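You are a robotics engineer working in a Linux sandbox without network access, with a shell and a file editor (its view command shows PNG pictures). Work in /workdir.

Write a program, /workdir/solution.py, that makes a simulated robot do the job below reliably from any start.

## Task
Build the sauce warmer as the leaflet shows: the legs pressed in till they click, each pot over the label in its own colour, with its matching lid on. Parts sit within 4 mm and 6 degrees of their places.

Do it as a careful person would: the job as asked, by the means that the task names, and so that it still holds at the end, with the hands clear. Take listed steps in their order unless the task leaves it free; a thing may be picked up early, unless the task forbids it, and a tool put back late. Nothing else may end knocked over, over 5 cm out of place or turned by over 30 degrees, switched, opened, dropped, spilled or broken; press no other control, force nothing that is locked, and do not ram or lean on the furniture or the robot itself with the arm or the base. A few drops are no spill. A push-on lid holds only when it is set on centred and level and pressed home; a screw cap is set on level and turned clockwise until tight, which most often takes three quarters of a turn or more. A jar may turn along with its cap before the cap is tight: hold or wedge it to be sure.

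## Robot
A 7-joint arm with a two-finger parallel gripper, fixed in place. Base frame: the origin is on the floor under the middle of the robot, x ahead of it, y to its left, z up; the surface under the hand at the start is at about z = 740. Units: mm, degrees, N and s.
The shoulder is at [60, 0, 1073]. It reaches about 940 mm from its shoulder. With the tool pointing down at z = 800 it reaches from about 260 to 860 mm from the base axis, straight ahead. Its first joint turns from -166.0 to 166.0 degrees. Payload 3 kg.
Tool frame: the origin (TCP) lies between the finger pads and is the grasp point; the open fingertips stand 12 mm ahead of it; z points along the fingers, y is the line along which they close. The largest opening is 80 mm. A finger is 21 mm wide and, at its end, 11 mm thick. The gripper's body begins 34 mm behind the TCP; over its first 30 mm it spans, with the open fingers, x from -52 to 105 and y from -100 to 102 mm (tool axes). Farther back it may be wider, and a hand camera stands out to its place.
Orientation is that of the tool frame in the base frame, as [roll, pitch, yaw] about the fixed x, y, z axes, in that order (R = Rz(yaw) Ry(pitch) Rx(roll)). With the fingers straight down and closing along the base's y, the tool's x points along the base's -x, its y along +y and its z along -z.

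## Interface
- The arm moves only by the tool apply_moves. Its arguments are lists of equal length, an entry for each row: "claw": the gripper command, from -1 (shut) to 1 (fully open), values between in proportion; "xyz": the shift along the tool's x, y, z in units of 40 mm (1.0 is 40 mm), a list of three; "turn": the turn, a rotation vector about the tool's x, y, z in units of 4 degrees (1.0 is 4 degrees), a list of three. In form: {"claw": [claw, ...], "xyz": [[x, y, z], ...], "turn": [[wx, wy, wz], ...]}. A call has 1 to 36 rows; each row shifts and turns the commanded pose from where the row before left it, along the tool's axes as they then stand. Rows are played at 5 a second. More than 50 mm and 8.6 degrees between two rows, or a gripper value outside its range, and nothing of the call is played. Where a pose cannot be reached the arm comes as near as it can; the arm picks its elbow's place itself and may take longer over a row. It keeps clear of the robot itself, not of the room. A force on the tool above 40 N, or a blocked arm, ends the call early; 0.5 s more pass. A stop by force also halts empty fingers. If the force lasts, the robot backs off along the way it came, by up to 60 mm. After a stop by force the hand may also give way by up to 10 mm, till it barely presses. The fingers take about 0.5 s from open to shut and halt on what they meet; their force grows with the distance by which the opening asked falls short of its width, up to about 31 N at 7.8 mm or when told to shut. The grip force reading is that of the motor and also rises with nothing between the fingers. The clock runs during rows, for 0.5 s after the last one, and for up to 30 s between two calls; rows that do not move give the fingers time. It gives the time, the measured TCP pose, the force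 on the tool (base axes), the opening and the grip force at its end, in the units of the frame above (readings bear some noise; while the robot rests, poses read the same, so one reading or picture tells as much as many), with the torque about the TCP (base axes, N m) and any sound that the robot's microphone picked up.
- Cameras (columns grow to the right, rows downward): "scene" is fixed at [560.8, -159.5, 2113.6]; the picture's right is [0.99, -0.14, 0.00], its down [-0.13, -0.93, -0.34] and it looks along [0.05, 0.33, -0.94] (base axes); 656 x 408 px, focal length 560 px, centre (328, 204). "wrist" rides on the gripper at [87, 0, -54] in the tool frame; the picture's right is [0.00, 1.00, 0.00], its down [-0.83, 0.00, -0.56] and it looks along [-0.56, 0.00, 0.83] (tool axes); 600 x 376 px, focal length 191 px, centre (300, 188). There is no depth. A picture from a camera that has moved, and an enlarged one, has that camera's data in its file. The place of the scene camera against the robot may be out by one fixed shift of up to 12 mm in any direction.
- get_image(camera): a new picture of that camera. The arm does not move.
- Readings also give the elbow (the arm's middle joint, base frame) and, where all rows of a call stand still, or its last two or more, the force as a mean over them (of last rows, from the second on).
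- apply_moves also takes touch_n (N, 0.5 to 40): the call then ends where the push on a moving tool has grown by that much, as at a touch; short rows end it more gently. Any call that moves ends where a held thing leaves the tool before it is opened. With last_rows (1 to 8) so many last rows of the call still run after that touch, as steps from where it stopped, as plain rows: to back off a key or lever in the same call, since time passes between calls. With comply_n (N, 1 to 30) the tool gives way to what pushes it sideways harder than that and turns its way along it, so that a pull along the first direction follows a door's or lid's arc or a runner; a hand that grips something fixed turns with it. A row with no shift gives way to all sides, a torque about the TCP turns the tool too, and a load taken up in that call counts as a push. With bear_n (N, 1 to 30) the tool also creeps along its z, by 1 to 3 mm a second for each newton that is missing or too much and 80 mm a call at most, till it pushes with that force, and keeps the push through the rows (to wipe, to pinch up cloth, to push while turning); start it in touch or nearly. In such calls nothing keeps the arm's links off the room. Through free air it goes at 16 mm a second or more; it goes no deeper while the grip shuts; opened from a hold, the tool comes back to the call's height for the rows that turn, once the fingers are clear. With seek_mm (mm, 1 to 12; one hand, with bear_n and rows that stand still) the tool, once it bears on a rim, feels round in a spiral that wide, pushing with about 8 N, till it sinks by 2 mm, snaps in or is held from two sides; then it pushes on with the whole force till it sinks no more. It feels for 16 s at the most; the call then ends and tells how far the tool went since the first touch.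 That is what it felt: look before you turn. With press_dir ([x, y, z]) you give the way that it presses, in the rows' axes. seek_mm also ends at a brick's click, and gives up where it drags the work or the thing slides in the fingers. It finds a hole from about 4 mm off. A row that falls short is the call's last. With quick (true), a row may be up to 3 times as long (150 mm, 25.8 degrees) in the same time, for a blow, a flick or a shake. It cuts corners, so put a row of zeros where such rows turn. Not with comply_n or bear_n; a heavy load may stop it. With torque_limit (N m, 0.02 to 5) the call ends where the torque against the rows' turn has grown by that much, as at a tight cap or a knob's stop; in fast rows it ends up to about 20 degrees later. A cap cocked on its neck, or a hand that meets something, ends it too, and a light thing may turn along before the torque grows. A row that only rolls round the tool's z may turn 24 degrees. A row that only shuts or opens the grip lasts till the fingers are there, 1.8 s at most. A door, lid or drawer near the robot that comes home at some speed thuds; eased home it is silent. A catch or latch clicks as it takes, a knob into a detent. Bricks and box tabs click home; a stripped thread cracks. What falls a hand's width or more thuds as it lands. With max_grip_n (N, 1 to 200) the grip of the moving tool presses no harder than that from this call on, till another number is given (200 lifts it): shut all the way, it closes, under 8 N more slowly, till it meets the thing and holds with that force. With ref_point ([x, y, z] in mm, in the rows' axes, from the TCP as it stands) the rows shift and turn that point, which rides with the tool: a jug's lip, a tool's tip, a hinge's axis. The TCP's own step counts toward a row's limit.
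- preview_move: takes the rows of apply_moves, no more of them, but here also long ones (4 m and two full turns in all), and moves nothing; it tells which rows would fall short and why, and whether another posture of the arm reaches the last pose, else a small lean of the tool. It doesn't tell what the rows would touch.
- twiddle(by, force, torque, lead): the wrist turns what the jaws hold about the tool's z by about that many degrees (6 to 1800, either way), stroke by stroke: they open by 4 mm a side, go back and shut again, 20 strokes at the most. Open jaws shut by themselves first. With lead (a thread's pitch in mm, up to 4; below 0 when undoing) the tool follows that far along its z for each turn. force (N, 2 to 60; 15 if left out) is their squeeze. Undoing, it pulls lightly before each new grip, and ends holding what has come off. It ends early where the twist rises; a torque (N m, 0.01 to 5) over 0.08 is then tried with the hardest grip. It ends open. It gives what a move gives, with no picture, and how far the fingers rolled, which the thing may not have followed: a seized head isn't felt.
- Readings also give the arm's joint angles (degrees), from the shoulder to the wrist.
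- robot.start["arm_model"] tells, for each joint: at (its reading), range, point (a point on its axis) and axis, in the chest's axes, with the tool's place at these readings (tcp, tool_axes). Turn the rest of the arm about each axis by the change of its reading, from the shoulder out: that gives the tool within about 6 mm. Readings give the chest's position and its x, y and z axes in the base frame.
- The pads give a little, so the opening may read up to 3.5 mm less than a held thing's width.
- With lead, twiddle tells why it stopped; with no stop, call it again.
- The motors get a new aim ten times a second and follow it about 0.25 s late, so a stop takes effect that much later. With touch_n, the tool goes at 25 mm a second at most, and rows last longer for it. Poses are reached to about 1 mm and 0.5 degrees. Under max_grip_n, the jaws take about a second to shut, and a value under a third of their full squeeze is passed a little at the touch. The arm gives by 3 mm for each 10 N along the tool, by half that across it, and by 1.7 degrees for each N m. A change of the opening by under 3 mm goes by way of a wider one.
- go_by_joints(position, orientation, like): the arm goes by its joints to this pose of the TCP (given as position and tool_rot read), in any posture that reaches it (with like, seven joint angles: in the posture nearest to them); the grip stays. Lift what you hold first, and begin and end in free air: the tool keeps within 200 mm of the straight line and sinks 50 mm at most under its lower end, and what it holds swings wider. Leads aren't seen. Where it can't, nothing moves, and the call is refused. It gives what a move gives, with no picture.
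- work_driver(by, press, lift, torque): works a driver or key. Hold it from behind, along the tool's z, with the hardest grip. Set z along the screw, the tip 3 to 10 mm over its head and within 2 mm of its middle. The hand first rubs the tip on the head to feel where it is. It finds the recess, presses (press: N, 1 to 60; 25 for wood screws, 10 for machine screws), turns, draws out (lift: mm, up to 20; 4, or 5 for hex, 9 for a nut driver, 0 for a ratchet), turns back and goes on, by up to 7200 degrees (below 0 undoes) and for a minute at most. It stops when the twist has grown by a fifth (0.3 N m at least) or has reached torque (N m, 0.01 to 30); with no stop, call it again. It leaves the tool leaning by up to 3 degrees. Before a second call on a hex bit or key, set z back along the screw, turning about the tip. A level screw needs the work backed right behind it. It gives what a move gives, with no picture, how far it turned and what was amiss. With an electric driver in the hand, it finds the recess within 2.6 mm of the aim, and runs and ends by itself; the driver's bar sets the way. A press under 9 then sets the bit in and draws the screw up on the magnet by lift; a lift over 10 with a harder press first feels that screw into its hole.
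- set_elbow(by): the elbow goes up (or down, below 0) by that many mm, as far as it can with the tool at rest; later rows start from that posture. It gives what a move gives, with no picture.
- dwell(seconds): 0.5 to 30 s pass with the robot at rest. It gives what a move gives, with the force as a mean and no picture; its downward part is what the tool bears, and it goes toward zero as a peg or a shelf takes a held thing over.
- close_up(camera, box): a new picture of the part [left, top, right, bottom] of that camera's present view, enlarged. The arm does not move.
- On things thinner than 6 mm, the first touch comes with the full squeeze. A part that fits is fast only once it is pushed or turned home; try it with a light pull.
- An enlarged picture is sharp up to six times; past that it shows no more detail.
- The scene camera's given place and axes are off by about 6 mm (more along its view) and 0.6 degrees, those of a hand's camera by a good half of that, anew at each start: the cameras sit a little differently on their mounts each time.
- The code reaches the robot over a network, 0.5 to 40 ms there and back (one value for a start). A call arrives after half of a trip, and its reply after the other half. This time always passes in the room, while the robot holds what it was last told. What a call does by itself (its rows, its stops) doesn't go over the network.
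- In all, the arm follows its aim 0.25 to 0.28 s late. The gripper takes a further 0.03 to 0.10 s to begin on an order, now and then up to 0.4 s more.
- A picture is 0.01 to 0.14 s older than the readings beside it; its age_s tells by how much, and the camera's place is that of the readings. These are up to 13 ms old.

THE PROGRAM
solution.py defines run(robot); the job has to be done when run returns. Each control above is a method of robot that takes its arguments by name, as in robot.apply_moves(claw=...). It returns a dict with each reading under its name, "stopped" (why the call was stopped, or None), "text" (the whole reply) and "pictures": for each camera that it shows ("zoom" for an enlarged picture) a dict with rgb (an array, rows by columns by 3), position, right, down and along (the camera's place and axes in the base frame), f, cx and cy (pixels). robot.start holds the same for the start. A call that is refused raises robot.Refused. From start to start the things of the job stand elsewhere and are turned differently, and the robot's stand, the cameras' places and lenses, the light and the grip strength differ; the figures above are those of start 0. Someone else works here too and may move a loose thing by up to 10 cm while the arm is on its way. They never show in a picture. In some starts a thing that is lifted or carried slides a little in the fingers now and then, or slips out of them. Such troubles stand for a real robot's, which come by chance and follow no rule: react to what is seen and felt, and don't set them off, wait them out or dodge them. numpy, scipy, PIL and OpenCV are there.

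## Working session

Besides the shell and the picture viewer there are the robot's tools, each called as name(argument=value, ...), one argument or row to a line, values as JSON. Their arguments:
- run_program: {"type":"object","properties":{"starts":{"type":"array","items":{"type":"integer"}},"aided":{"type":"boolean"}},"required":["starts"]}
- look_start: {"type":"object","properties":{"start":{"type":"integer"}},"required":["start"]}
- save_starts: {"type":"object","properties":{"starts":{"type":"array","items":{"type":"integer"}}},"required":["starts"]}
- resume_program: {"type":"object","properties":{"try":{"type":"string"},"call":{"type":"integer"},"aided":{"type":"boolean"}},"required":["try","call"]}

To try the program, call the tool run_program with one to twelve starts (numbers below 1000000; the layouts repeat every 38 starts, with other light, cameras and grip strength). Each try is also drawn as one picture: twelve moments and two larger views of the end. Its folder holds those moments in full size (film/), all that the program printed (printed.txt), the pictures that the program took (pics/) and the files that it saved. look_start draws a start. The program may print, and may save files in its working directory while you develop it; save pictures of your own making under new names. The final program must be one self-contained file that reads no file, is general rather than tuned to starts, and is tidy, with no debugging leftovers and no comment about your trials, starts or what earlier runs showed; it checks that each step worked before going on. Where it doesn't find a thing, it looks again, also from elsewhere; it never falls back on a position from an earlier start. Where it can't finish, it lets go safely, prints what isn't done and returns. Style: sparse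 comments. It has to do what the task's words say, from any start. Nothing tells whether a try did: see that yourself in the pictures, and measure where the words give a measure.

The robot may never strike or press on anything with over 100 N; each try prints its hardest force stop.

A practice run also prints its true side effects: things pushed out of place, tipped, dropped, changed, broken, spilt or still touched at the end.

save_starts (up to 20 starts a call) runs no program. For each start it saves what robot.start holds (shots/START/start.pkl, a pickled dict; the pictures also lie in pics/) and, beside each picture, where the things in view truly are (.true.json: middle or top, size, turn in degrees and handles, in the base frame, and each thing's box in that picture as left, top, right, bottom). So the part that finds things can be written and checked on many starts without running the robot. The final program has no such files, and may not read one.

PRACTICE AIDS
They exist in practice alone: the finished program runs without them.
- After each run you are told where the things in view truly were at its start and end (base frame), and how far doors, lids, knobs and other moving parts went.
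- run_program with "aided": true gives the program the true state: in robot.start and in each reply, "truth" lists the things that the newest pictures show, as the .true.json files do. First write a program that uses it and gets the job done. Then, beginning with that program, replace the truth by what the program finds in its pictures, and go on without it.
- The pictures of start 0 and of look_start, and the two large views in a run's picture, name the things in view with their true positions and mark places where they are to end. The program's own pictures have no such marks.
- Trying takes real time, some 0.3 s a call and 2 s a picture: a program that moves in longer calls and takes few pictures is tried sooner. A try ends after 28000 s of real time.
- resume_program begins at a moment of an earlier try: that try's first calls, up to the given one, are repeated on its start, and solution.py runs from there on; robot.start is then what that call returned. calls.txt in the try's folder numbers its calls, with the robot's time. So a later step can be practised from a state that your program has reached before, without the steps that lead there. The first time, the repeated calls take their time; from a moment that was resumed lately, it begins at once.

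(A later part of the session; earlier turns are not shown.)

run_program(
  starts=[200,201,202,203,204,205,206,207,208,209,210,211],
  aided=false,
)

```text
start 200: the program ran to its end; ended at 428 s after 313 calls; force stops 0; side effects: none; picture: runs/040_start200/film.png
truly, at the start (base frame, mm): slate base middle [517.0, 49.0, 751.0], turned -94.0 degrees; warmer plate middle [507.0, 440.0, 758.0], turned -7.0 degrees; tealight middle [624.0, -209.0, 752.0], turned 24.0 degrees; red sauce pot middle [522.0, -402.0, 765.0], turned 49.0 degrees; red pot lid middle [364.0, -65.0, 755.0], turned -69.0 degrees; tealight middle [370.0, 12.0, 748.0], turned 91.0 degrees; black sauce pot middle [434.0, -171.0, 769.0], turned -103.0 degrees; black pot lid middle [360.0, -409.0, 755.0], turned 124.0 degrees; tealight middle [715.0, -356.0, 748.0], turned 107.0 degrees; pink sauce pot middle [383.0, -264.0, 769.0], turned -17.0 degrees; pink pot lid middle [488.0, -285.0, 759.0], turned 156.0 degrees; warmer leg middle [404.0, 342.0, 800.0], turned 83.0 degrees; warmer leg middle [463.0, 334.0, 800.0], turned 83.0 degrees; warmer leg middle [523.0, 327.0, 800.0], turned 83.0 degrees; warmer leg middle [582.0, 319.0, 800.0], turned 83.0 degrees; green pot tray middle [505.0, -255.0, 747.0], turned -90.0 degrees
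truly, at the end (base frame, mm): slate base middle [516.0, 49.0, 751.0], turned -94.0 degrees; warmer plate middle [525.0, 47.0, 842.0], turned -94.0 degrees; red sauce pot middle [531.0, 131.0, 832.0], turned 105.0 degrees; red pot lid middle [531.0, 130.0, 865.0], turned -43.0 degrees; black sauce pot middle [525.0, 48.0, 832.0], turned -73.0 degrees; black pot lid middle [525.0, 49.0, 865.0], turned -175.0 degrees; pink sauce pot middle [519.0, -34.0, 832.0], turned 11.0 degrees; pink pot lid middle [519.0, -34.0, 865.0], turned -173.0 degrees; warmer leg middle [549.0, -78.0, 800.0], turned 28.0 degrees; warmer leg middle [481.0, -73.0, 800.0], turned 31.0 degrees; warmer leg middle [568.0, 169.0, 800.0], turned 66.0 degrees; warmer leg middle [500.0, 174.0, 800.0], turned 70.0 degrees; warmer leaflet middle [831.0, 5.0, 873.0], turned -89.0 degrees; green pot tray middle [505.0, -255.0, 747.0], turned -90.0 degrees; green leg tray middle [502.0, 405.0, 753.0], turned -98.0 degrees
Done.

start 201: the program ran to its end; ended at 425 s after 310 calls; force stops 0; side effects: none; picture: runs/040_start201/film.png
truly, at the start (base frame, mm): slate base middle [375.0, 446.0, 751.0], turned -142.0 degrees; warmer plate middle [196.0, 664.0, 758.0], turned 41.0 degrees; tealight middle [582.0, 474.0, 748.0], turned 17.0 degrees; red sauce pot middle [675.0, 291.0, 769.0], turned -39.0 degrees; red pot lid middle [781.0, 235.0, 759.0], turned -35.0 degrees; tealight middle [660.0, 404.0, 748.0], turned -48.0 degrees; black sauce pot middle [801.0, 78.0, 765.0], turned 68.0 degrees; black pot lid middle [696.0, -6.0, 755.0], turned 138.0 degrees; tealight middle [421.0, 185.0, 748.0], turned 20.0 degrees; pink sauce pot middle [589.0, 109.0, 769.0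], turned 22.0 degrees; pink pot lid middle [401.0, 277.0, 755.0], turned 90.0 degrees; warmer leg middle [201.0, 522.0, 800.0], turned 131.0 degrees; warmer leg middle [246.0, 561.0, 800.0], turned 131.0 degrees; warmer leg middle [291.0, 601.0, 800.0], turned 131.0 degrees; warmer leg middle [336.0, 640.0, 800.0], turned 131.0 degrees; warmer leaflet middle [608.0, 655.0, 873.0], turned -47.0 degrees
truly, at the end (base frame, mm): slate base middle [375.0, 446.0, 751.0], turned -142.0 degrees; warmer plate middle [380.0, 438.0, 842.0], turned 38.0 degrees; red sauce pot middle [446.0, 488.0, 832.0], turned -13.0 degrees; red pot lid middle [445.0, 488.0, 865.0], turned -3.0 degrees; black sauce pot middle [380.0, 438.0, 832.0], turned 116.0 degrees; black pot lid middle [381.0, 438.0, 865.0], turned -170.0 degrees; pink sauce pot middle [315.0, 388.0, 832.0], turned 64.0 degrees; pink pot lid middle [315.0, 388.0, 865.0], turned 108.0 degrees; warmer leg middle [458.0, 542.0, 800.0], turned 108.0 degrees; warmer leg middle [262.0, 390.0, 800.0], turned 124.0 degrees; warmer leg middle [303.0, 337.0, 800.0], turned 128.0 degrees; warmer leg middle [500.0, 488.0, 800.0], turned 122.0 degrees; green leg tray middle [219.0, 637.0, 753.0], turned -49.0 degrees; warmer leaflet middle [608.0, 655.0, 873.0], turned -47.0 degrees
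Done.

start 202: the program ran to its end; ended at 447 s after 325 calls; force stops 0; side effects: none; picture: runs/040_start202/film.png
truly, at the start (base frame, mm): slate base middle [453.0, 255.0, 751.0], turned -45.0 degrees; warmer plate middle [188.0, 524.0, 758.0], turned 47.0 degrees; tealight middle [789.0, 96.0, 752.0], turned 93.0 degrees; red sauce pot middle [629.0, -36.0, 769.0], turned 95.0 degrees; red pot lid middle [727.0, 144.0, 759.0], turned 93.0 degrees; tealight middle [687.0, 58.0, 752.0], turned -148.0 degrees; black sauce pot middle [573.0, 308.0, 765.0], turned 112.0 degrees; black pot lid middle [813.0, -96.0, 755.0], turned 93.0 degrees; tealight middle [643.0, 232.0, 748.0], turned -107.0 degrees; pink sauce pot middle [710.0, -156.0, 765.0], turned -46.0 degrees; pink pot lid middle [446.0, 55.0, 755.0], turned -71.0 degrees; warmer leg middle [207.0, 383.0, 800.0], turned 137.0 degrees; warmer leg middle [248.0, 427.0, 800.0], turned 137.0 degrees; warmer leg middle [289.0, 470.0, 800.0], turned 137.0 degrees; warmer leg middle [330.0, 514.0, 800.0], turned 137.0 degrees; green pot tray middle [679.0, 35.0, 747.0], turned -45.0 degrees
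truly, at the end (base frame, mm): slate base middle [452.0, 255.0, 751.0], turned -45.0 degrees; warmer plate middle [459.0, 261.0, 842.0], turned -45.0 degrees; red sauce pot middle [401.0, 318.0, 832.0], turned 140.0 degrees; red pot lid middle [401.0, 319.0, 865.0], turned 124.0 degrees; black sauce pot middle [458.0, 260.0, 832.0], turned 112.0 degrees; black pot lid middle [459.0, 260.0, 865.0], turned 133.0 degrees; pink sauce pot middle [517.0, 203.0, 832.0], turned -6.0 degrees; pink pot lid middle [517.0, 203.0, 865.0], turned -59.0 degrees; warmer leg middle [346.0, 324.0, 800.0], turned 116.0 degrees; warmer leg middle [394.0, 372.0, 800.0], turned 120.0 degrees; warmer leg middle [522.0, 149.0, 800.0], turned 90.0 degrees; warmer leg middle [570.0, 197.0, 800.0], turned 95.0 degrees; warmer leaflet middle [642.0, 483.0, 873.0], turned -48.0 degrees; green pot tray middle [679.0, 35.0, 747.0], turned -45.0 degrees; green leg tray middle [214.0, 500.0, 753.0], turned -43.0 degrees
Setback: the pink lid isn't held any more
Done.

start 203: the program ran to its end; ended at 449 s after 336 calls; force stops 0; side effects: none; picture: runs/040_start203/film.png
truly, at the start (base frame, mm): slate base middle [452.0, 417.0, 751.0], turned -22.0 degrees; warmer plate middle [164.0, 623.0, 758.0], turned 46.0 degrees; tealight middle [610.0, 225.0, 752.0], turned 115.0 degrees; red sauce pot middle [664.0, 47.0, 769.0], turned 101.0 degrees; red pot lid middle [853.0, 122.0, 755.0], turned 129.0 degrees; tealight middle [319.0, 257.0, 748.0], turned 9.0 degrees; black sauce pot middle [675.0, 289.0, 769.0], turned -17.0 degrees; black pot lid middle [540.0, 89.0, 759.0], turned 99.0 degrees; tealight middle [454.0, 71.0, 748.0], turned 35.0 degrees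; pink sauce pot middle [815.0, 259.0, 765.0], turned 104.0 degrees; pink pot lid middle [636.0, 148.0, 759.0], turned 135.0 degrees; warmer leg middle [181.0, 482.0, 800.0], turned 136.0 degrees; warmer leg middle [222.0, 525.0, 800.0], turned 136.0 degrees; warmer leg middle [264.0, 568.0, 800.0], turned 136.0 degrees; warmer leg middle [305.0, 611.0, 800.0], turned 136.0 degrees; green leg tray middle [189.0, 599.0, 753.0], turned -44.0 degrees
truly, at the end (base frame, mm): slate base middle [451.0, 417.0, 751.0], turned -22.0 degrees; warmer plate middle [454.0, 426.0, 842.0], turned -22.0 degrees; red sauce pot middle [378.0, 457.0, 832.0], turned 154.0 degrees; red pot lid middle [378.0, 457.0, 865.0], turned 177.0 degrees; black sauce pot middle [454.0, 426.0, 832.0], turned 6.0 degrees; black pot lid middle [455.0, 425.0, 865.0], turned 137.0 degrees; pink sauce pot middle [531.0, 395.0, 832.0], turned 131.0 degrees; pink pot lid middle [532.0, 395.0, 865.0], turned 162.0 degrees; warmer leg middle [327.0, 441.0, 800.0], turned 126.0 degrees; warmer leg middle [353.0, 504.0, 800.0], turned 123.0 degrees; warmer leg middle [556.0, 347.0, 800.0], turned 103.0 degrees; warmer leg middle [582.0, 410.0, 800.0], turned 107.0 degrees; warmer leaflet middle [650.0, 593.0, 873.0], turned -44.0 degrees; green leg tray middle [189.0, 599.0, 753.0], turned -44.0 degrees; green pot tray middle [643.0, 141.0, 747.0], turned -45.0 degrees
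Setback: the leg isn't held any more
Done.

start 204: the program ran to its end; ended at 445 s after 333 calls; force stops 0; side effects: none; picture: runs/040_start204/film.png
truly, at the start (base frame, mm): slate base middle [382.0, 326.0, 751.0], turned -45.0 degrees; warmer plate middle [128.0, 555.0, 758.0], turned 49.0 degrees; tealight middle [377.0, 135.0, 748.0], turned -174.0 degrees; red sauce pot middle [629.0, -97.0, 765.0], turned -121.0 degrees; red pot lid middle [535.0, 363.0, 755.0], turned -132.0 degrees; tealight middle [397.0, 457.0, 748.0], turned 105.0 degrees; black sauce pot middle [728.0, 19.0, 765.0], turned -109.0 degrees; black pot lid middle [548.0, 54.0, 759.0], turned 162.0 degrees; tealight middle [444.0, 11.0, 748.0], turned -53.0 degrees; pink sauce pot middle [622.0, 125.0, 769.0], turned -52.0 degrees; pink pot lid middle [320.0, 226.0, 755.0], turned 164.0 degrees; warmer leg middle [153.0, 415.0, 800.0], turned 139.0 degrees; warmer leg middle [192.0, 460.0, 800.0], turned 139.0 degrees; warmer leg middle [231.0, 506.0, 800.0], turned 139.0 degrees; warmer leg middle [270.0, 551.0, 800.0], turned 139.0 degrees; green pot tray middle [608.0, 106.0, 747.0], turned -45.0 degrees
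truly, at the end (base frame, mm): slate base middle [382.0, 326.0, 751.0], turned -45.0 degrees; warmer plate middle [389.0, 332.0, 842.0], turned -45.0 degrees; red sauce pot middle [330.0, 390.0, 832.0], turned -55.0 degrees; red pot lid middle [329.0, 389.0, 865.0], turned -112.0 degrees; black sauce pot middle [389.0, 332.0, 832.0], turned -64.0 degrees; black pot lid middle [390.0, 332.0, 865.0], turned -158.0 degrees; pink sauce pot middle [447.0, 274.0, 832.0], turned -27.0 degrees; pink pot lid middle [448.0, 274.0, 865.0], turned 164.0 degrees; warmer leg middle [277.0, 395.0, 800.0], turned 125.0 degrees; warmer leg middle [325.0, 443.0, 800.0], turned 125.0 degrees; warmer leg middle [452.0, 220.0, 800.0], turned 95.0 degrees; warmer leg middle [500.0, 268.0, 800.0], turned 100.0 degrees; warmer leaflet middle [565.0, 567.0, 873.0], turned -50.0 degrees; green leg tray middle [155.0, 532.0, 753.0], turned -41.0 degrees; green pot tray middle [608.0, 106.0, 747.0], turned -45.0 degrees
Done.

start 205: the program ran to its end; ended at 480 s after 359 calls; force stops 0; side effects: none; picture: runs/040_start205/film.png
truly, at the start (base frame, mm): slate base middle [420.0, 480.0, 751.0], turned -166.0 degrees; warmer plate middle [167.0, 672.0, 758.0], turned 47.0 degrees; tealight middle [292.0, 313.0, 748.0], turned -117.0 degrees; red sauce pot middle [839.0, 184.0, 765.0], turned 66.0 degrees; red pot lid middle [754.0, 110.0, 755.0], turned 44.0 degrees; tealight middle [539.0, 144.0, 752.0], turned -72.0 degrees; black sauce pot middle [762.0, 255.0, 769.0], turned -27.0 degrees; black pot lid middle [680.0, 24.0, 755.0], turned 28.0 degrees; tealight middle [717.0, 321.0, 752.0], turned -57.0 degrees; pink sauce pot middle [625.0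, 89.0, 769.0], turned 135.0 degrees; pink pot lid middle [655.0, 238.0, 759.0], turned 42.0 degrees; warmer leg middle [187.0, 532.0, 800.0], turned 137.0 degrees; warmer leg middle [227.0, 576.0, 800.0], turned 137.0 degrees; warmer leg middle [268.0, 620.0, 800.0], turned 137.0 degrees; warmer leg middle [309.0, 664.0, 800.0], turned 137.0 degrees; warmer leaflet middle [644.0, 662.0, 873.0], turned -46.0 degrees
truly, at the end (base frame, mm): slate base middle [420.0, 479.0, 751.0], turned -166.0 degrees; warmer plate middle [422.0, 472.0, 842.0], turned 14.0 degrees; red sauce pot middle [503.0, 492.0, 832.0], turned 84.0 degrees; red pot lid middle [503.0, 493.0, 865.0], turned 83.0 degrees; black sauce pot middle [422.0, 472.0, 832.0], turned 7.0 degrees; black pot lid middle [422.0, 473.0, 865.0], turned 77.0 degrees; pink sauce pot middle [342.0, 453.0, 832.0], turned -176.0 degrees; pink pot lid middle [342.0, 453.0, 865.0], turned 76.0 degrees; warmer leg middle [534.0, 534.0, 800.0], turned 110.0 degrees; warmer leg middle [550.0, 467.0, 800.0], turned 109.0 degrees; warmer leg middle [293.0, 475.0, 800.0], turned 129.0 degrees; warmer leg middle [309.0, 409.0, 800.0], turned 128.0 degrees; warmer leaflet middle [644.0, 662.0, 873.0], turned -46.0 degrees; green leg tray middle [193.0, 649.0, 753.0], turned -43.0 degrees; green pot tray middle [643.0, 212.0, 747.0], turned -45.0 degrees
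Setback: the tealight isn't where it was
Done.

start 206: the program ran to its end; ended at 424 s after 317 calls; force stops 0; side effects: none; picture: runs/040_start206/film.png
truly, at the start (base frame, mm): slate base middle [453.0, 255.0, 751.0], turned -45.0 degrees; warmer plate middle [210.0, 514.0, 758.0], turned 43.0 degrees; tealight middle [328.0, 225.0, 748.0], turned -95.0 degrees; red sauce pot middle [763.0, 103.0, 769.0], turned 90.0 degrees; red pot lid middle [449.0, 72.0, 755.0], turned -26.0 degrees; tealight middle [553.0, 364.0, 748.0], turned -63.0 degrees; black sauce pot middle [855.0, -11.0, 765.0], turned 44.0 degrees; black pot lid middle [684.0, -190.0, 755.0], turned -151.0 degrees; tealight middle [543.0, 18.0, 752.0], turned -67.0 degrees; pink sauce pot middle [816.0, 198.0, 765.0], turned 80.0 degrees; pink pot lid middle [665.0, 24.0, 759.0], turned 52.0 degrees; warmer leg middle [219.0, 372.0, 800.0], turned 133.0 degrees; warmer leg middle [263.0, 413.0, 800.0], turned 133.0 degrees; warmer leg middle [307.0, 454.0, 800.0], turned 133.0 degrees; warmer leg middle [350.0, 494.0, 800.0], turned 133.0 degrees; green pot tray middle [679.0, 35.0, 747.0], turned -45.0 degrees
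truly, at the end (base frame, mm): slate base middle [453.0, 254.0, 751.0], turned -45.0 degrees; warmer plate middle [459.0, 262.0, 842.0], turned -45.0 degrees; red sauce pot middle [401.0, 321.0, 832.0], turned 124.0 degrees; red pot lid middle [400.0, 322.0, 865.0], turned 9.0 degrees; black sauce pot middle [459.0, 262.0, 832.0], turned 79.0 degrees; black pot lid middle [458.0, 262.0, 865.0], turned -101.0 degrees; pink sauce pot middle [516.0, 203.0, 832.0], turned 95.0 degrees; pink pot lid middle [516.0, 204.0, 865.0], turned 71.0 degrees; warmer leg middle [347.0, 324.0, 800.0], turned 115.0 degrees; warmer leg middle [395.0, 372.0, 800.0], turned 115.0 degrees; warmer leg middle [522.0, 149.0, 800.0], turned 90.0 degrees; warmer leg middle [570.0, 197.0, 800.0], turned 95.0 degrees; warmer leaflet middle [624.0, 523.0, 873.0], turned -47.0 degrees; green leg tray middle [233.0, 489.0, 753.0], turned -47.0 degrees; green pot tray middle [679.0, 35.0, 747.0], turned -45.0 degrees
Done.

start 207: the program ran to its end; ended at 449 s after 323 calls; force stops 0; side effects: none; picture: runs/040_start207/film.png
truly, at the start (base frame, mm): slate base middle [267.0, 496.0, 751.0], turned 54.0 degrees; warmer plate middle [-29.0, 726.0, 758.0], turned 54.0 degrees; tealight middle [356.0, 235.0, 752.0], turned -53.0 degrees; red sauce pot middle [643.0, 335.0, 765.0], turned -21.0 degrees; red pot lid middle [465.0, 24.0, 755.0], turned -142.0 degrees; tealight middle [424.0, 376.0, 752.0], turned 150.0 degrees; black sauce pot middle [699.0, 229.0, 765.0], turned -11.0 degrees; black pot lid middle [71.0, 404.0, 755.0], turned -29.0 degrees; tealight middle [449.0, 166.0, 752.0], turned 127.0 degrees; pink sauce pot middle [544.0, 98.0, 765.0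], turned -176.0 degrees; pink pot lid middle [417.0, 279.0, 759.0], turned 40.0 degrees; warmer leg middle [8.0, 588.0, 800.0], turned 144.0 degrees; warmer leg middle [43.0, 637.0, 800.0], turned 144.0 degrees; warmer leg middle [78.0, 686.0, 800.0], turned 144.0 degrees; warmer leg middle [113.0, 734.0, 800.0], turned 144.0 degrees; green pot tray middle [448.0, 257.0, 747.0], turned -40.0 degrees
truly, at the end (base frame, mm): slate base middle [266.0, 495.0, 751.0], turned 54.0 degrees; warmer plate middle [259.0, 500.0, 842.0], turned 54.0 degrees; tealight middle [211.0, 433.0, 764.0], turned -18.0 degrees; red sauce pot middle [210.0, 434.0, 832.0], turned 18.0 degrees; red pot lid middle [210.0, 435.0, 865.0], turned -72.0 degrees; tealight middle [308.0, 567.0, 764.0], turned 169.0 degrees; black sauce pot middle [258.0, 500.0, 832.0], turned 38.0 degrees; black pot lid middle [259.0, 501.0, 865.0], turned -54.0 degrees; tealight middle [259.0, 500.0, 764.0], turned 171.0 degrees; pink sauce pot middle [306.0, 567.0, 832.0], turned -122.0 degrees; pink pot lid middle [306.0, 567.0, 865.0], turned 70.0 degrees; warmer leg middle [359.0, 581.0, 800.0], turned 109.0 degrees; warmer leg middle [160.0, 419.0, 800.0], turned 134.0 degrees; warmer leg middle [215.0, 379.0, 800.0], turned 124.0 degrees; warmer leg middle [304.0, 620.0, 800.0], turned 144.0 degrees; warmer leaflet middle [468.0, 684.0, 873.0], turned -46.0 degrees
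Done.

start 208: the program ran to its end; ended at 464 s after 335 calls; force stops 0; side effects: none; picture: runs/040_start208/film.png
truly, at the start (base frame, mm): slate base middle [476.0, 465.0, 751.0], turned -40.0 degrees; warmer plate middle [162.0, 734.0, 758.0], turned 47.0 degrees; tealight middle [337.0, 350.0, 748.0], turned 66.0 degrees; red sauce pot middle [725.0, 223.0, 769.0], turned 153.0 degrees; red pot lid middle [828.0, 364.0, 755.0], turned -92.0 degrees; tealight middle [837.0, 172.0, 748.0], turned -173.0 degrees; black sauce pot middle [802.0, 266.0, 769.0], turned 135.0 degrees; black pot lid middle [435.0, 307.0, 755.0], turned 164.0 degrees; tealight middle [559.0, 540.0, 748.0], turned -136.0 degrees; pink sauce pot middle [735.0, 86.0, 765.0], turned -60.0 degrees; pink pot lid middle [631.0, 260.0, 759.0], turned 56.0 degrees; warmer leg middle [180.0, 593.0, 800.0], turned 137.0 degrees; warmer leg middle [222.0, 637.0, 800.0], turned 137.0 degrees; warmer leg middle [263.0, 681.0, 800.0], turned 137.0 degrees; warmer leg middle [304.0, 724.0, 800.0], turned 137.0 degrees; green pot tray middle [679.0, 247.0, 747.0], turned -45.0 degrees
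truly, at the end (base frame, mm): slate base middle [476.0, 465.0, 751.0], turned -40.0 degrees; warmer plate middle [482.0, 472.0, 842.0], turned -40.0 degrees; red sauce pot middle [419.0, 526.0, 832.0], turned -172.0 degrees; red pot lid middle [419.0, 525.0, 865.0], turned -92.0 degrees; black sauce pot middle [481.0, 473.0, 832.0], turned 165.0 degrees; black pot lid middle [481.0, 472.0, 865.0], turned 174.0 degrees; pink sauce pot middle [545.0, 419.0, 832.0], turned -25.0 degrees; pink pot lid middle [546.0, 420.0, 865.0], turned 71.0 degrees; warmer leg middle [365.0, 526.0, 800.0], turned 120.0 degrees; warmer leg middle [409.0, 577.0, 800.0], turned 120.0 degrees; warmer leg middle [554.0, 366.0, 800.0], turned 100.0 degrees; warmer leg middle [598.0, 418.0, 800.0], turned 105.0 degrees; warmer leaflet middle [622.0, 709.0, 873.0], turned -37.0 degrees; green pot tray middle [679.0, 247.0, 747.0], turned -45.0 degrees; green leg tray middle [187.0, 710.0, 753.0], turned -43.0 degrees
Done.

start 209: the program ran to its end; ended at 423 s after 311 calls; force stops 0; side effects: none; picture: runs/040_start209/film.png
truly, at the start (base frame, mm): slate base middle [373.0, 498.0, 751.0], turned -47.0 degrees; warmer plate middle [128.0, 717.0, 758.0], turned 45.0 degrees; tealight middle [603.0, 320.0, 752.0], turned -69.0 degrees; red sauce pot middle [680.0, 88.0, 765.0], turned 135.0 degrees; red pot lid middle [693.0, 345.0, 759.0], turned 99.0 degrees; tealight middle [582.0, 244.0, 752.0], turned 6.0 degrees; black sauce pot middle [539.0, 168.0, 769.0], turned -154.0 degrees; black pot lid middle [267.0, 396.0, 755.0], turned 79.0 degrees; tealight middle [501.0, 536.0, 748.0], turned 98.0 degrees; pink sauce pot middle [664.0, 207.0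, 769.0], turned -16.0 degrees; pink pot lid middle [587.0, 469.0, 755.0], turned 26.0 degrees; warmer leg middle [141.0, 575.0, 800.0], turned 135.0 degrees; warmer leg middle [184.0, 618.0, 800.0], turned 135.0 degrees; warmer leg middle [227.0, 660.0, 800.0], turned 135.0 degrees; warmer leg middle [269.0, 702.0, 800.0], turned 135.0 degrees; green leg tray middle [153.0, 692.0, 753.0], turned -45.0 degrees
truly, at the end (base frame, mm): slate base middle [373.0, 498.0, 751.0], turned -47.0 degrees; warmer plate middle [379.0, 504.0, 842.0], turned -47.0 degrees; tealight middle [436.0, 444.0, 764.0], turned -50.0 degrees; red sauce pot middle [324.0, 564.0, 832.0], turned -167.0 degrees; red pot lid middle [324.0, 564.0, 865.0], turned 136.0 degrees; black sauce pot middle [379.0, 505.0, 832.0], turned -116.0 degrees; black pot lid middle [380.0, 505.0, 865.0], turned 72.0 degrees; pink sauce pot middle [435.0, 444.0, 832.0], turned 16.0 degrees; pink pot lid middle [435.0, 444.0, 865.0], turned 31.0 degrees; warmer leg middle [489.0, 436.0, 800.0], turned 98.0 degrees; warmer leg middle [270.0, 571.0, 800.0], turned 118.0 degrees; warmer leg middle [319.0, 617.0, 800.0], turned 129.0 degrees; warmer leg middle [439.0, 390.0, 800.0], turned 109.0 degrees; warmer leaflet middle [585.0, 709.0, 873.0], turned -47.0 degrees; green leg tray middle [153.0, 692.0, 753.0], turned -45.0 degrees; green pot tray middle [608.0, 247.0, 747.0], turned -45.0 degrees
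Done.

start 210: the program ran to its end; ended at 406 s after 295 calls; force stops 0; side effects: none; picture: runs/040_start210/film.png
truly, at the start (base frame, mm): slate base middle [421.0, 515.0, 751.0], turned -21.0 degrees; warmer plate middle [123.0, 719.0, 758.0], turned 44.0 degrees; tealight middle [605.0, 276.0, 752.0], turned 86.0 degrees; red sauce pot middle [800.0, 188.0, 765.0], turned 146.0 degrees; red pot lid middle [694.0, 336.0, 759.0], turned -35.0 degrees; tealight middle [288.0, 373.0, 748.0], turned 27.0 degrees; black sauce pot middle [818.0, 347.0, 765.0], turned 79.0 degrees; black pot lid middle [527.0, 243.0, 759.0], turned 127.0 degrees; tealight middle [450.0, 218.0, 752.0], turned -66.0 degrees; pink sauce pot middle [684.0, 103.0, 765.0], turned 154.0 degrees; pink pot lid middle [368.0, 296.0, 755.0], turned 9.0 degrees; warmer leg middle [135.0, 577.0, 800.0], turned 134.0 degrees; warmer leg middle [178.0, 619.0, 800.0], turned 134.0 degrees; warmer leg middle [221.0, 660.0, 800.0], turned 134.0 degrees; warmer leg middle [265.0, 702.0, 800.0], turned 134.0 degrees; green pot tray middle [608.0, 247.0, 747.0], turned -45.0 degrees
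truly, at the end (base frame, mm): slate base middle [421.0, 515.0, 751.0], turned -21.0 degrees; warmer plate middle [424.0, 523.0, 842.0], turned -21.0 degrees; red sauce pot middle [348.0, 552.0, 832.0], turned -165.0 degrees; red pot lid middle [348.0, 553.0, 865.0], turned -1.0 degrees; black sauce pot middle [425.0, 524.0, 832.0], turned 108.0 degrees; black pot lid middle [426.0, 523.0, 865.0], turned 156.0 degrees; pink sauce pot middle [501.0, 494.0, 832.0], turned -162.0 degrees; pink pot lid middle [501.0, 494.0, 865.0], turned 13.0 degrees; warmer leg middle [296.0, 535.0, 800.0], turned 119.0 degrees; warmer leg middle [320.0, 599.0, 800.0], turned 119.0 degrees; warmer leg middle [528.0, 447.0, 800.0], turned 99.0 degrees; warmer leg middle [552.0, 510.0, 800.0], turned 104.0 degrees; warmer leaflet middle [587.0, 713.0, 873.0], turned -43.0 degrees; green leg tray middle [148.0, 694.0, 753.0], turned -46.0 degrees; green pot tray middle [608.0, 247.0, 747.0], turned -45.0 degrees
Done.

start 211: the program ran to its end; ended at 428 s after 311 calls; force stops 0; side effects: none; picture: runs/040_start211/film.png
truly, at the start (base frame, mm): slate base middle [453.0, 467.0, 751.0], turned -45.0 degrees; warmer plate middle [189.0, 734.0, 758.0], turned 52.0 degrees; tealight middle [836.0, 397.0, 748.0], turned 29.0 degrees; red sauce pot middle [753.0, 113.0, 765.0], turned 90.0 degrees; red pot lid middle [594.0, 505.0, 755.0], turned -27.0 degrees; tealight middle [453.0, 627.0, 748.0], turned -118.0 degrees; black sauce pot middle [582.0, 158.0, 769.0], turned 162.0 degrees; black pot lid middle [853.0, 188.0, 755.0], turned -132.0 degrees; tealight middle [890.0, 252.0, 748.0], turned -165.0 degrees; pink sauce pot middle [423.0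, 314.0, 765.0], turned 164.0 degrees; pink pot lid middle [691.0, 35.0, 755.0], turned 88.0 degrees; warmer leg middle [221.0, 595.0, 800.0], turned 142.0 degrees; warmer leg middle [258.0, 643.0, 800.0], turned 142.0 degrees; warmer leg middle [294.0, 690.0, 800.0], turned 142.0 degrees; warmer leg middle [331.0, 738.0, 800.0], turned 142.0 degrees; green pot tray middle [679.0, 247.0, 747.0], turned -45.0 degrees
truly, at the end (base frame, mm): slate base middle [453.0, 467.0, 751.0], turned -45.0 degrees; warmer plate middle [459.0, 474.0, 842.0], turned -45.0 degrees; red sauce pot middle [400.0, 531.0, 832.0], turned 139.0 degrees; red pot lid middle [400.0, 530.0, 865.0], turned -27.0 degrees; black sauce pot middle [458.0, 473.0, 832.0], turned -163.0 degrees; black pot lid middle [457.0, 473.0, 865.0], turned -96.0 degrees; pink sauce pot middle [517.0, 414.0, 832.0], turned 164.0 degrees; pink pot lid middle [517.0, 415.0, 865.0], turned 128.0 degrees; warmer leg middle [347.0, 537.0, 800.0], turned 131.0 degrees; warmer leg middle [395.0, 585.0, 800.0], turned 130.0 degrees; warmer leg middle [570.0, 409.0, 800.0], turned 110.0 degrees; warmer leaflet middle [703.0, 668.0, 873.0], turned -48.0 degrees; green pot tray middle [679.0, 247.0, 747.0], turned -45.0 degrees; green leg tray middle [217.0, 713.0, 753.0], turned -38.0 degrees
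Done.
```

```bash
cd /workdir && cp solution.py tmp/final_v1.py && cp -r src tmp/src_v7 && cat t_end.py && ls runs/040_start202 && python3 t_end.py 040
```

```text
import pickle,glob,sys,numpy as np
np.set_printoptions(suppress=True,precision=1,linewidth=200)
for d in sorted(glob.glob(f'runs/{sys.argv[1]}*')):
    try: C=pickle.load(open(d+'/calls.pkl','rb'))
    except FileNotFoundError: continue
    last={}; first=None
    for n,_,_,r in C:
        for t in r.get('truth') or []:
            last[t['name']]=t
            if t['name']=='slate base' and first is None: first=t
    if 'slate base' not in last: continue
    b=last['slate base']; a=np.radians(b['yaw']); R=np.array([[np.cos(a),np.sin(a)],[-np.sin(a),np.cos(a)]])
    row=[]
    for k,t in last.items():
        if 'plate' in k or 'pot' in k and 'tray' not in k:
            p=R@(np.array(t['centre'][:2])-b['centre'][:2]); p[0]=(p[0]+41.1)%82.2-41.1; p[1]=abs(p[1])-8.4
            row.append((k.split()[-1][:2]+k[0],p))
    print(d[-9:],'base moved',np.subtract(b['centre'],first['centre'])[:2],' '.join(f'{k}{p}' for k,p in sorted(row,key=lambda r:r[0])))
calls.txt
film
film.png
pics
printed.txt
solution.py
PIVOT WORKS (x_piv.py, run 025): vertical hand, TCP at s=90..94 from foot, z=floor+13.3, max_grip_n=1 (6 rows), arc radius s-4 about foot, ends 6-8deg from upright; then max_grip_n=200. Leg 0.75N. Leg tray is loose (can be dragged). Fit on wood only 0.47-0.59, z biased.
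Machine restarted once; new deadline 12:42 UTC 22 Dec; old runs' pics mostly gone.
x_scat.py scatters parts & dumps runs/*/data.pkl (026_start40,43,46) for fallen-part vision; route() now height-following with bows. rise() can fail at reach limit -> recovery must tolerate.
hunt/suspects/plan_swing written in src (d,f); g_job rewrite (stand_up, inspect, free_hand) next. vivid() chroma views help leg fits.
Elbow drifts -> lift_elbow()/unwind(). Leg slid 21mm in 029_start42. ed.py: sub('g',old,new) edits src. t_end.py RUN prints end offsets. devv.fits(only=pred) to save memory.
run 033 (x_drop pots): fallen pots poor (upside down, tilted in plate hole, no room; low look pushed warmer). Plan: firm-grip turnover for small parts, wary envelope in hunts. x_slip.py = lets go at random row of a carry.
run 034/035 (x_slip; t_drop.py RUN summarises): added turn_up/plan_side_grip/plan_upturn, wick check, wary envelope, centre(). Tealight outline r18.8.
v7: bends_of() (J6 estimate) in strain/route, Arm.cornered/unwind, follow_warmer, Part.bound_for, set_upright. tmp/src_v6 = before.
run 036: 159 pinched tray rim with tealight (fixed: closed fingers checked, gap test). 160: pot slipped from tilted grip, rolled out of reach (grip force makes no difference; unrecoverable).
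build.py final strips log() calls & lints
```

View /workdir/runs/040_start202/film.png

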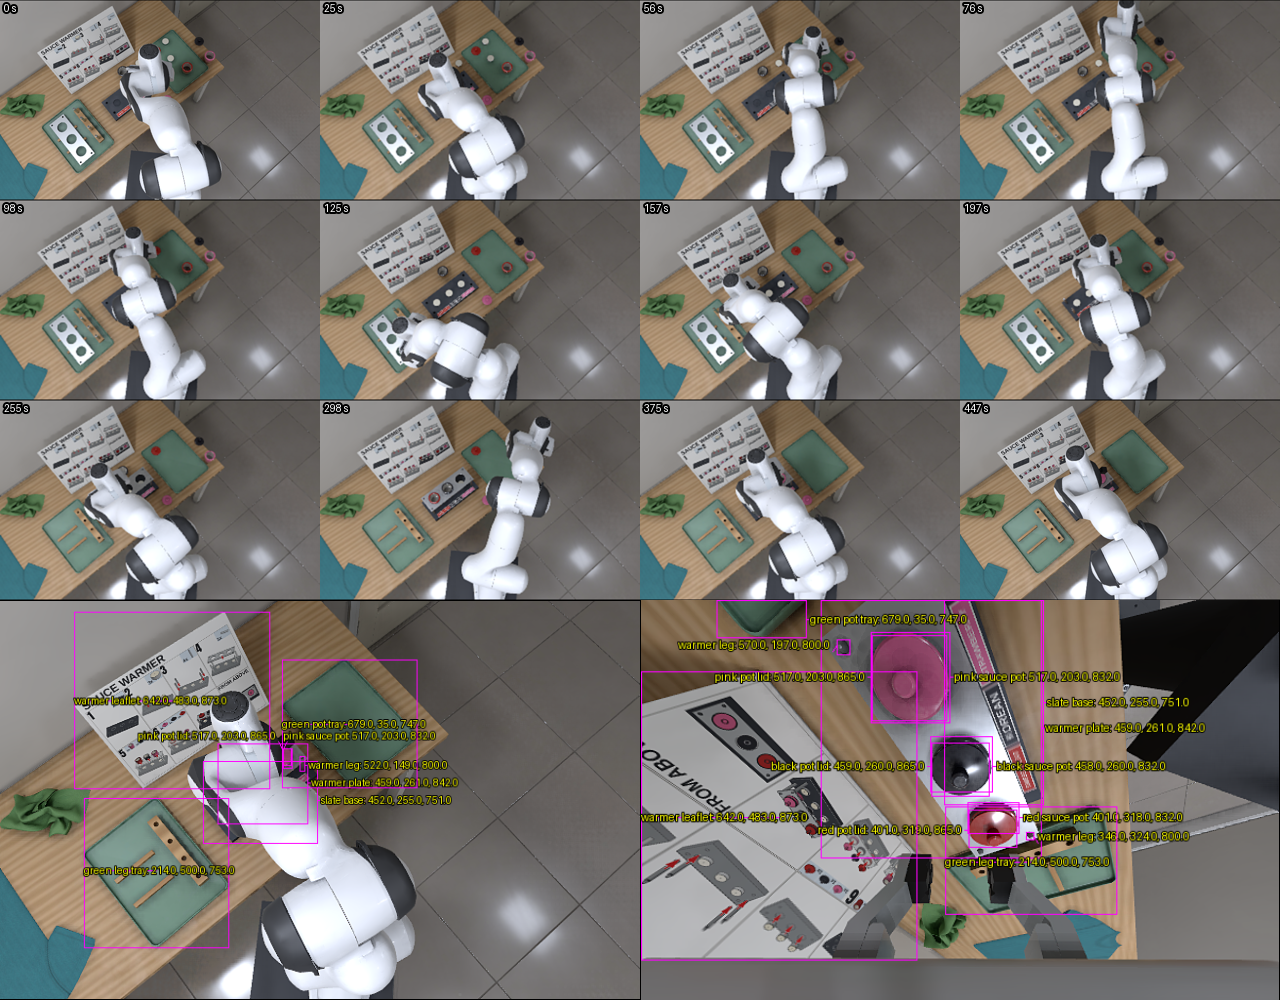

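```bash
cd /workdir; cat devlog.py x_slip.py t_drop.py t_follow.py sl.sh; cat runs/040_start202/printed.txt; sed -n 290,318p src/c_edges.py
```

```text
# ---- development logging only
np.set_printoptions(suppress=True, precision=2, linewidth=200)
import pickle as _pk, time as _time
_LOG = open('log.txt', 'w'); _STATE = {'n': 0, 't': 0}; _CALLS = []
def log(*a):
    print(f"[{_STATE['n']} {_STATE['t']:.0f}s]", *[f'{x:.2f}' if isinstance(x, float) else x for x in a], file=_LOG, flush=True)
class _Spy:
    def __init__(s, r):
        s.r = r; s.start = r.start; s.Refused = r.Refused; s.known = []; s.note(r.start)
    def note(s, rep):
        p = rep.get('position')
        if p is not None: s.p = np.array(p); s.gap = rep['finger_gap']; _STATE['t'] = rep['t']
        T = rep.get('truth') or []
        for t in T:
            same = [k for k in s.known if k['name'] == t['name']]
            d = lambda k: np.linalg.norm(np.subtract(k['centre'], t['centre']))
            if same and min(map(d, same)) < 2.5 and min(same, key=d).get('tilt') == t.get('tilt'): continue
            far = np.linalg.norm(np.array(t['centre']) - s.p) > 70
            if same and far and (len(same) >= {'tealight': 3, 'warmer leg': 4}.get(t['name'], 1)): log('   TRUTH', t['name'], t['centre'], 'yaw', t.get('yaw'), 'tilt', t.get('tilt'), 'was', min(same, key=d)['centre'], 'tcp', s.p)
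            if far: s.known.append(t)
    def __getattr__(s, name):
        def call(**kw):
            rep = getattr(s.r, name)(**kw); _STATE['n'] += 1
            s.note(rep)
            if rep.get('stopped') and 'changed by as much' not in rep['stopped']: log('   STOP', rep['stopped'])
            if rep.get('heard'): log('   HEARD', rep['heard'])
            _CALLS.append((_STATE['n'], name, kw, {k: v for k, v in rep.items() if k not in ('pictures', 'text')}))
            return rep
        return call
_run = run
def run(robot):
    try:
        _run(_Spy(robot))
    finally:
        _pk.dump(_CALLS, open('calls.pkl', 'wb')); log('end')
_FITS = []; _fit = fit; _look = Arm.look; _NPIC = [0]
def _look2(self, *a, **k):
    v = _look(self, *a, **k); v.index = _NPIC[0]; v.gap = 80 if len(a) > 2 and a[2] else self.gap; _NPIC[0] += 1; return v
Arm.look = _look2
def fit(views, outline, start, *a, **k):
    import sys
    r = _fit(views, outline, start, *a, **k); fr = sys._getframe(1); part = fr.f_locals.get('part')
    if not views: return r
    _FITS.append(dict(who=fr.f_code.co_name, name=getattr(part, 'name', ''), kind=getattr(part, 'kind', ''), seat=getattr(part, 'seat', None), views=[(v.index, v.tool, v.gap) for v in views], outline=outline, start=start, args=a, kw=k, out=r,
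                      mount=views[0].eye.mount.copy(), gain=views[0].eye.gain.copy(), n=_STATE['n']))
    return r
_run2 = run
def run(robot):
    try:
        _run2(robot)
    finally:
        _pk.dump(_FITS, open('fits.pkl', 'wb'))
_run3 = run
def run(robot):
    try:
        _run3(robot)
    except Exception:
        import traceback; log('CRASH', traceback.format_exc()); print('CRASH')


# lets go of parts at a random moment of a carry, to practise the recovery
_bring=Job.bring
def _bring2(j,target,height):
    p=j.load; a=j.arm
    if not hasattr(j,'rng'): j.rng=np.random.default_rng(int(abs(j.world.base[0,3])*1000)); j.dropped=[]
    if p.kind not in DROPS or p in j.dropped or j.subject is not p or j.rng.uniform()>DROPS[p.kind]: return _bring(j,target,height)
    j.dropped.append(p)
    def travel(goal,rest=2):
        solids=np.vstack([j.world.solids(p)]+[post(q.T,75,q.solids()[-1][6]) for q in j.world.loose(*SMALL) if q is not p])
        a.lift_elbow(); R=route(a.aim,goal,a.gap,solids,p.beads(j.held))
        P=[T for A,B in zip([a.aim]+R,R) if not np.allclose(A,B) for T in path(A,B,35)]
        n=int(j.rng.integers(0,len(P))); P=(P+[P[-1]]*3)[:n+3]
        S=[inverse(A)@B for A,B in zip([a.aim]+P,P)]; op=(j.grip.width+8)/40-1
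        rep=a.robot.apply_moves(claw=[-1]*n+[op]*3,xyz=[(s[:3,3]/40).tolist() for s in S],turn=[(Rotation.from_matrix(s[:3,:3]).as_rotvec(degrees=True)/4).tolist() for s in S])
        a.read(rep); a.aim=a.tool.copy() if rep['stopped'] else P[-1]; a.claw=op
        log('DROP',p.name,n,'of',len(R),P[n][:3,3]); raise Setback('dropped on purpose')
    j.travel=travel
    try: return _bring(j,target,height)
    finally: del j.travel
Job.bring=_bring2
def _build(self):
    fails=0; last=None
    for _ in range(40):
        try:
            self.survey()
            while self.remaining(): self.do_step(*self.remaining()[0])
            return True
        except Setback as setback:
            log("SETBACK", setback); step=self.remaining()[0] if self.remaining() else None
            fails=fails+1 if step==last else 1; last=step
            self.free_hand()
            part, self.subject = self.subject, None
            if part is not None and part.seat is None: part.T, part.misses = None, part.misses + 1
            if fails>=5:
                if step is None: return False
                log('GIVEUP',step); print('gave up',step)
                if step[0] in('leg','plate'): return False
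                for s in [step]+[('lid',step[1])]*(step[0]=='pot'):
                    STEPS.remove(s); L=[q for q in self.world.lost(s[0]) if q.colour==self.colour_for(*s)]
                    if L: self.world.parts.remove(L[0])
    return False
Job.build=_build
DROPS={'plate':1}
del STEPS[8:]
import re,glob,sys
for d in sorted(glob.glob(f'runs/{sys.argv[1]}*')):
    L=open(d+'/log.txt').read().splitlines(); print(d[5:])
    at=[i for i,l in enumerate(L) if '] DROP' in l]
    for i,j in zip(at,at[1:]+[len(L)]):
        name=re.search(r'DROP (.*?) \d',L[i])[1]; kind=name.split()[-1]; col=name.split()[0] if ' ' in name else ''
        j=min([j]+[k for k in range(i,j) if f'] set {name} ' in L[k] or 'GIVEUP' in L[k]]); seg=L[i-2:j+1]
        T=[re.search(r'(\[[\d., -]+\]) yaw \S+ tilt (\d+)',l) for l in seg if 'TRUTH' in l and col in l and kind in l and ('lid' in l)==(kind=='lid')]
        S=[l.split('SETBACK ')[1][:22] for l in seg if 'SETBACK' in l][1:]
        print('  ',re.sub(r' +',' ',L[i].split('] ',1)[1])[5:],L[i].split()[0],'->',' '.join(f"{t[1].replace('.0','')}/{t[2]}" for t in T[:3]),S,'GIVEUP' if 'GIVEUP' in seg[-1] else '')
from devv import *
import pickle,sys
np.set_printoptions(suppress=True,precision=2,linewidth=200)
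d='runs/035_start112'
C=pickle.load(open(d+'/calls.pkl','rb'))
files=[f for f in sorted(glob.glob(d+'/pics/*.png'),key=lambda f:int(f.split('/')[-1].split('_')[0])) if not f.split('/')[-1].startswith('000_') and 'scene' not in f]
F=pickle.load(open(d+'/fits.pkl','rb'))
eye=Eye(); eye.mount,eye.gain=F[-1]['mount'],F[-1]['gain']
pics=[]
for n,name,kw,r in C:
    if 'position' in r: last=r
    if name in('get_image','close_up'): pics.append((n,name,last))
def V(a,b):
    out=[]
    for i,(n,name,r) in enumerate(pics):
        if a<=n<=b:
            T=pose(*r['position']); T[:3,:3]=Rotation.from_euler('xyz',r['tool_rot'],degrees=True).as_matrix()
            out.append(View(load(files[i]),eye,T,r['finger_gap']))
    return out
for n,name,kw,r in C:
    if 600<n<625:
        for t in r.get('truth') or []:
            if 'base' in t['name'] or 'plate' in t['name']: tr=(n,t['name'],t['centre'],t.get('yaw'),t.get('tilt')); print(tr) if n in(618,) else 0
W=[f for f in F if f['who']=='check_warmer']
print([(f['n'],round(f['out'][1],2)) for f in W][20:50])
good=[f for f in W if f['out'][1]>0.45][-1]; print(good['n'],good['out'][0][:3,3],yaw_of(good['out'][0]))
before=good['out'][0]@inverse(pose(0,ROW,PLATE_SEAT))
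views=V(602,618); print(len(views))
for t in (BASE_TEMPLATE,BASE_TEMPLATE+RAISED_PLATE_TEMPLATE,RAISED_PLATE_TEMPLATE):
    b,s=Chart(views,before[:2,3],320,4).find(t,yaw_of(before)+np.arange(-40,41,5)); print(s,b[:2,3],yaw_of(b),(b@pose(0,ROW))[:2,3])
tile([np.clip(v.raw,0,255).astype(np.uint8) for v in V(620,634)],'tmp/h.png',3,1)
#!/bin/bash
# short log: sl.sh RUN [from] [to]
grep -v -E "confirm|candidate|seek|\] tray|\] rack|\] plate |above |at grip|HEARD" runs/$1/log.txt | awk -v a=${2:-0} -v b=${3:-99999} '{n=substr($1,2)+0; if ($1 !~ /^\[/ || (n>=a && n<=b)) print}' | sed -E 's/ was \[[^]]*\]//; s/ +/ /g' | cut -c1-150
Setback: the pink lid isn't held any more
Done.
```

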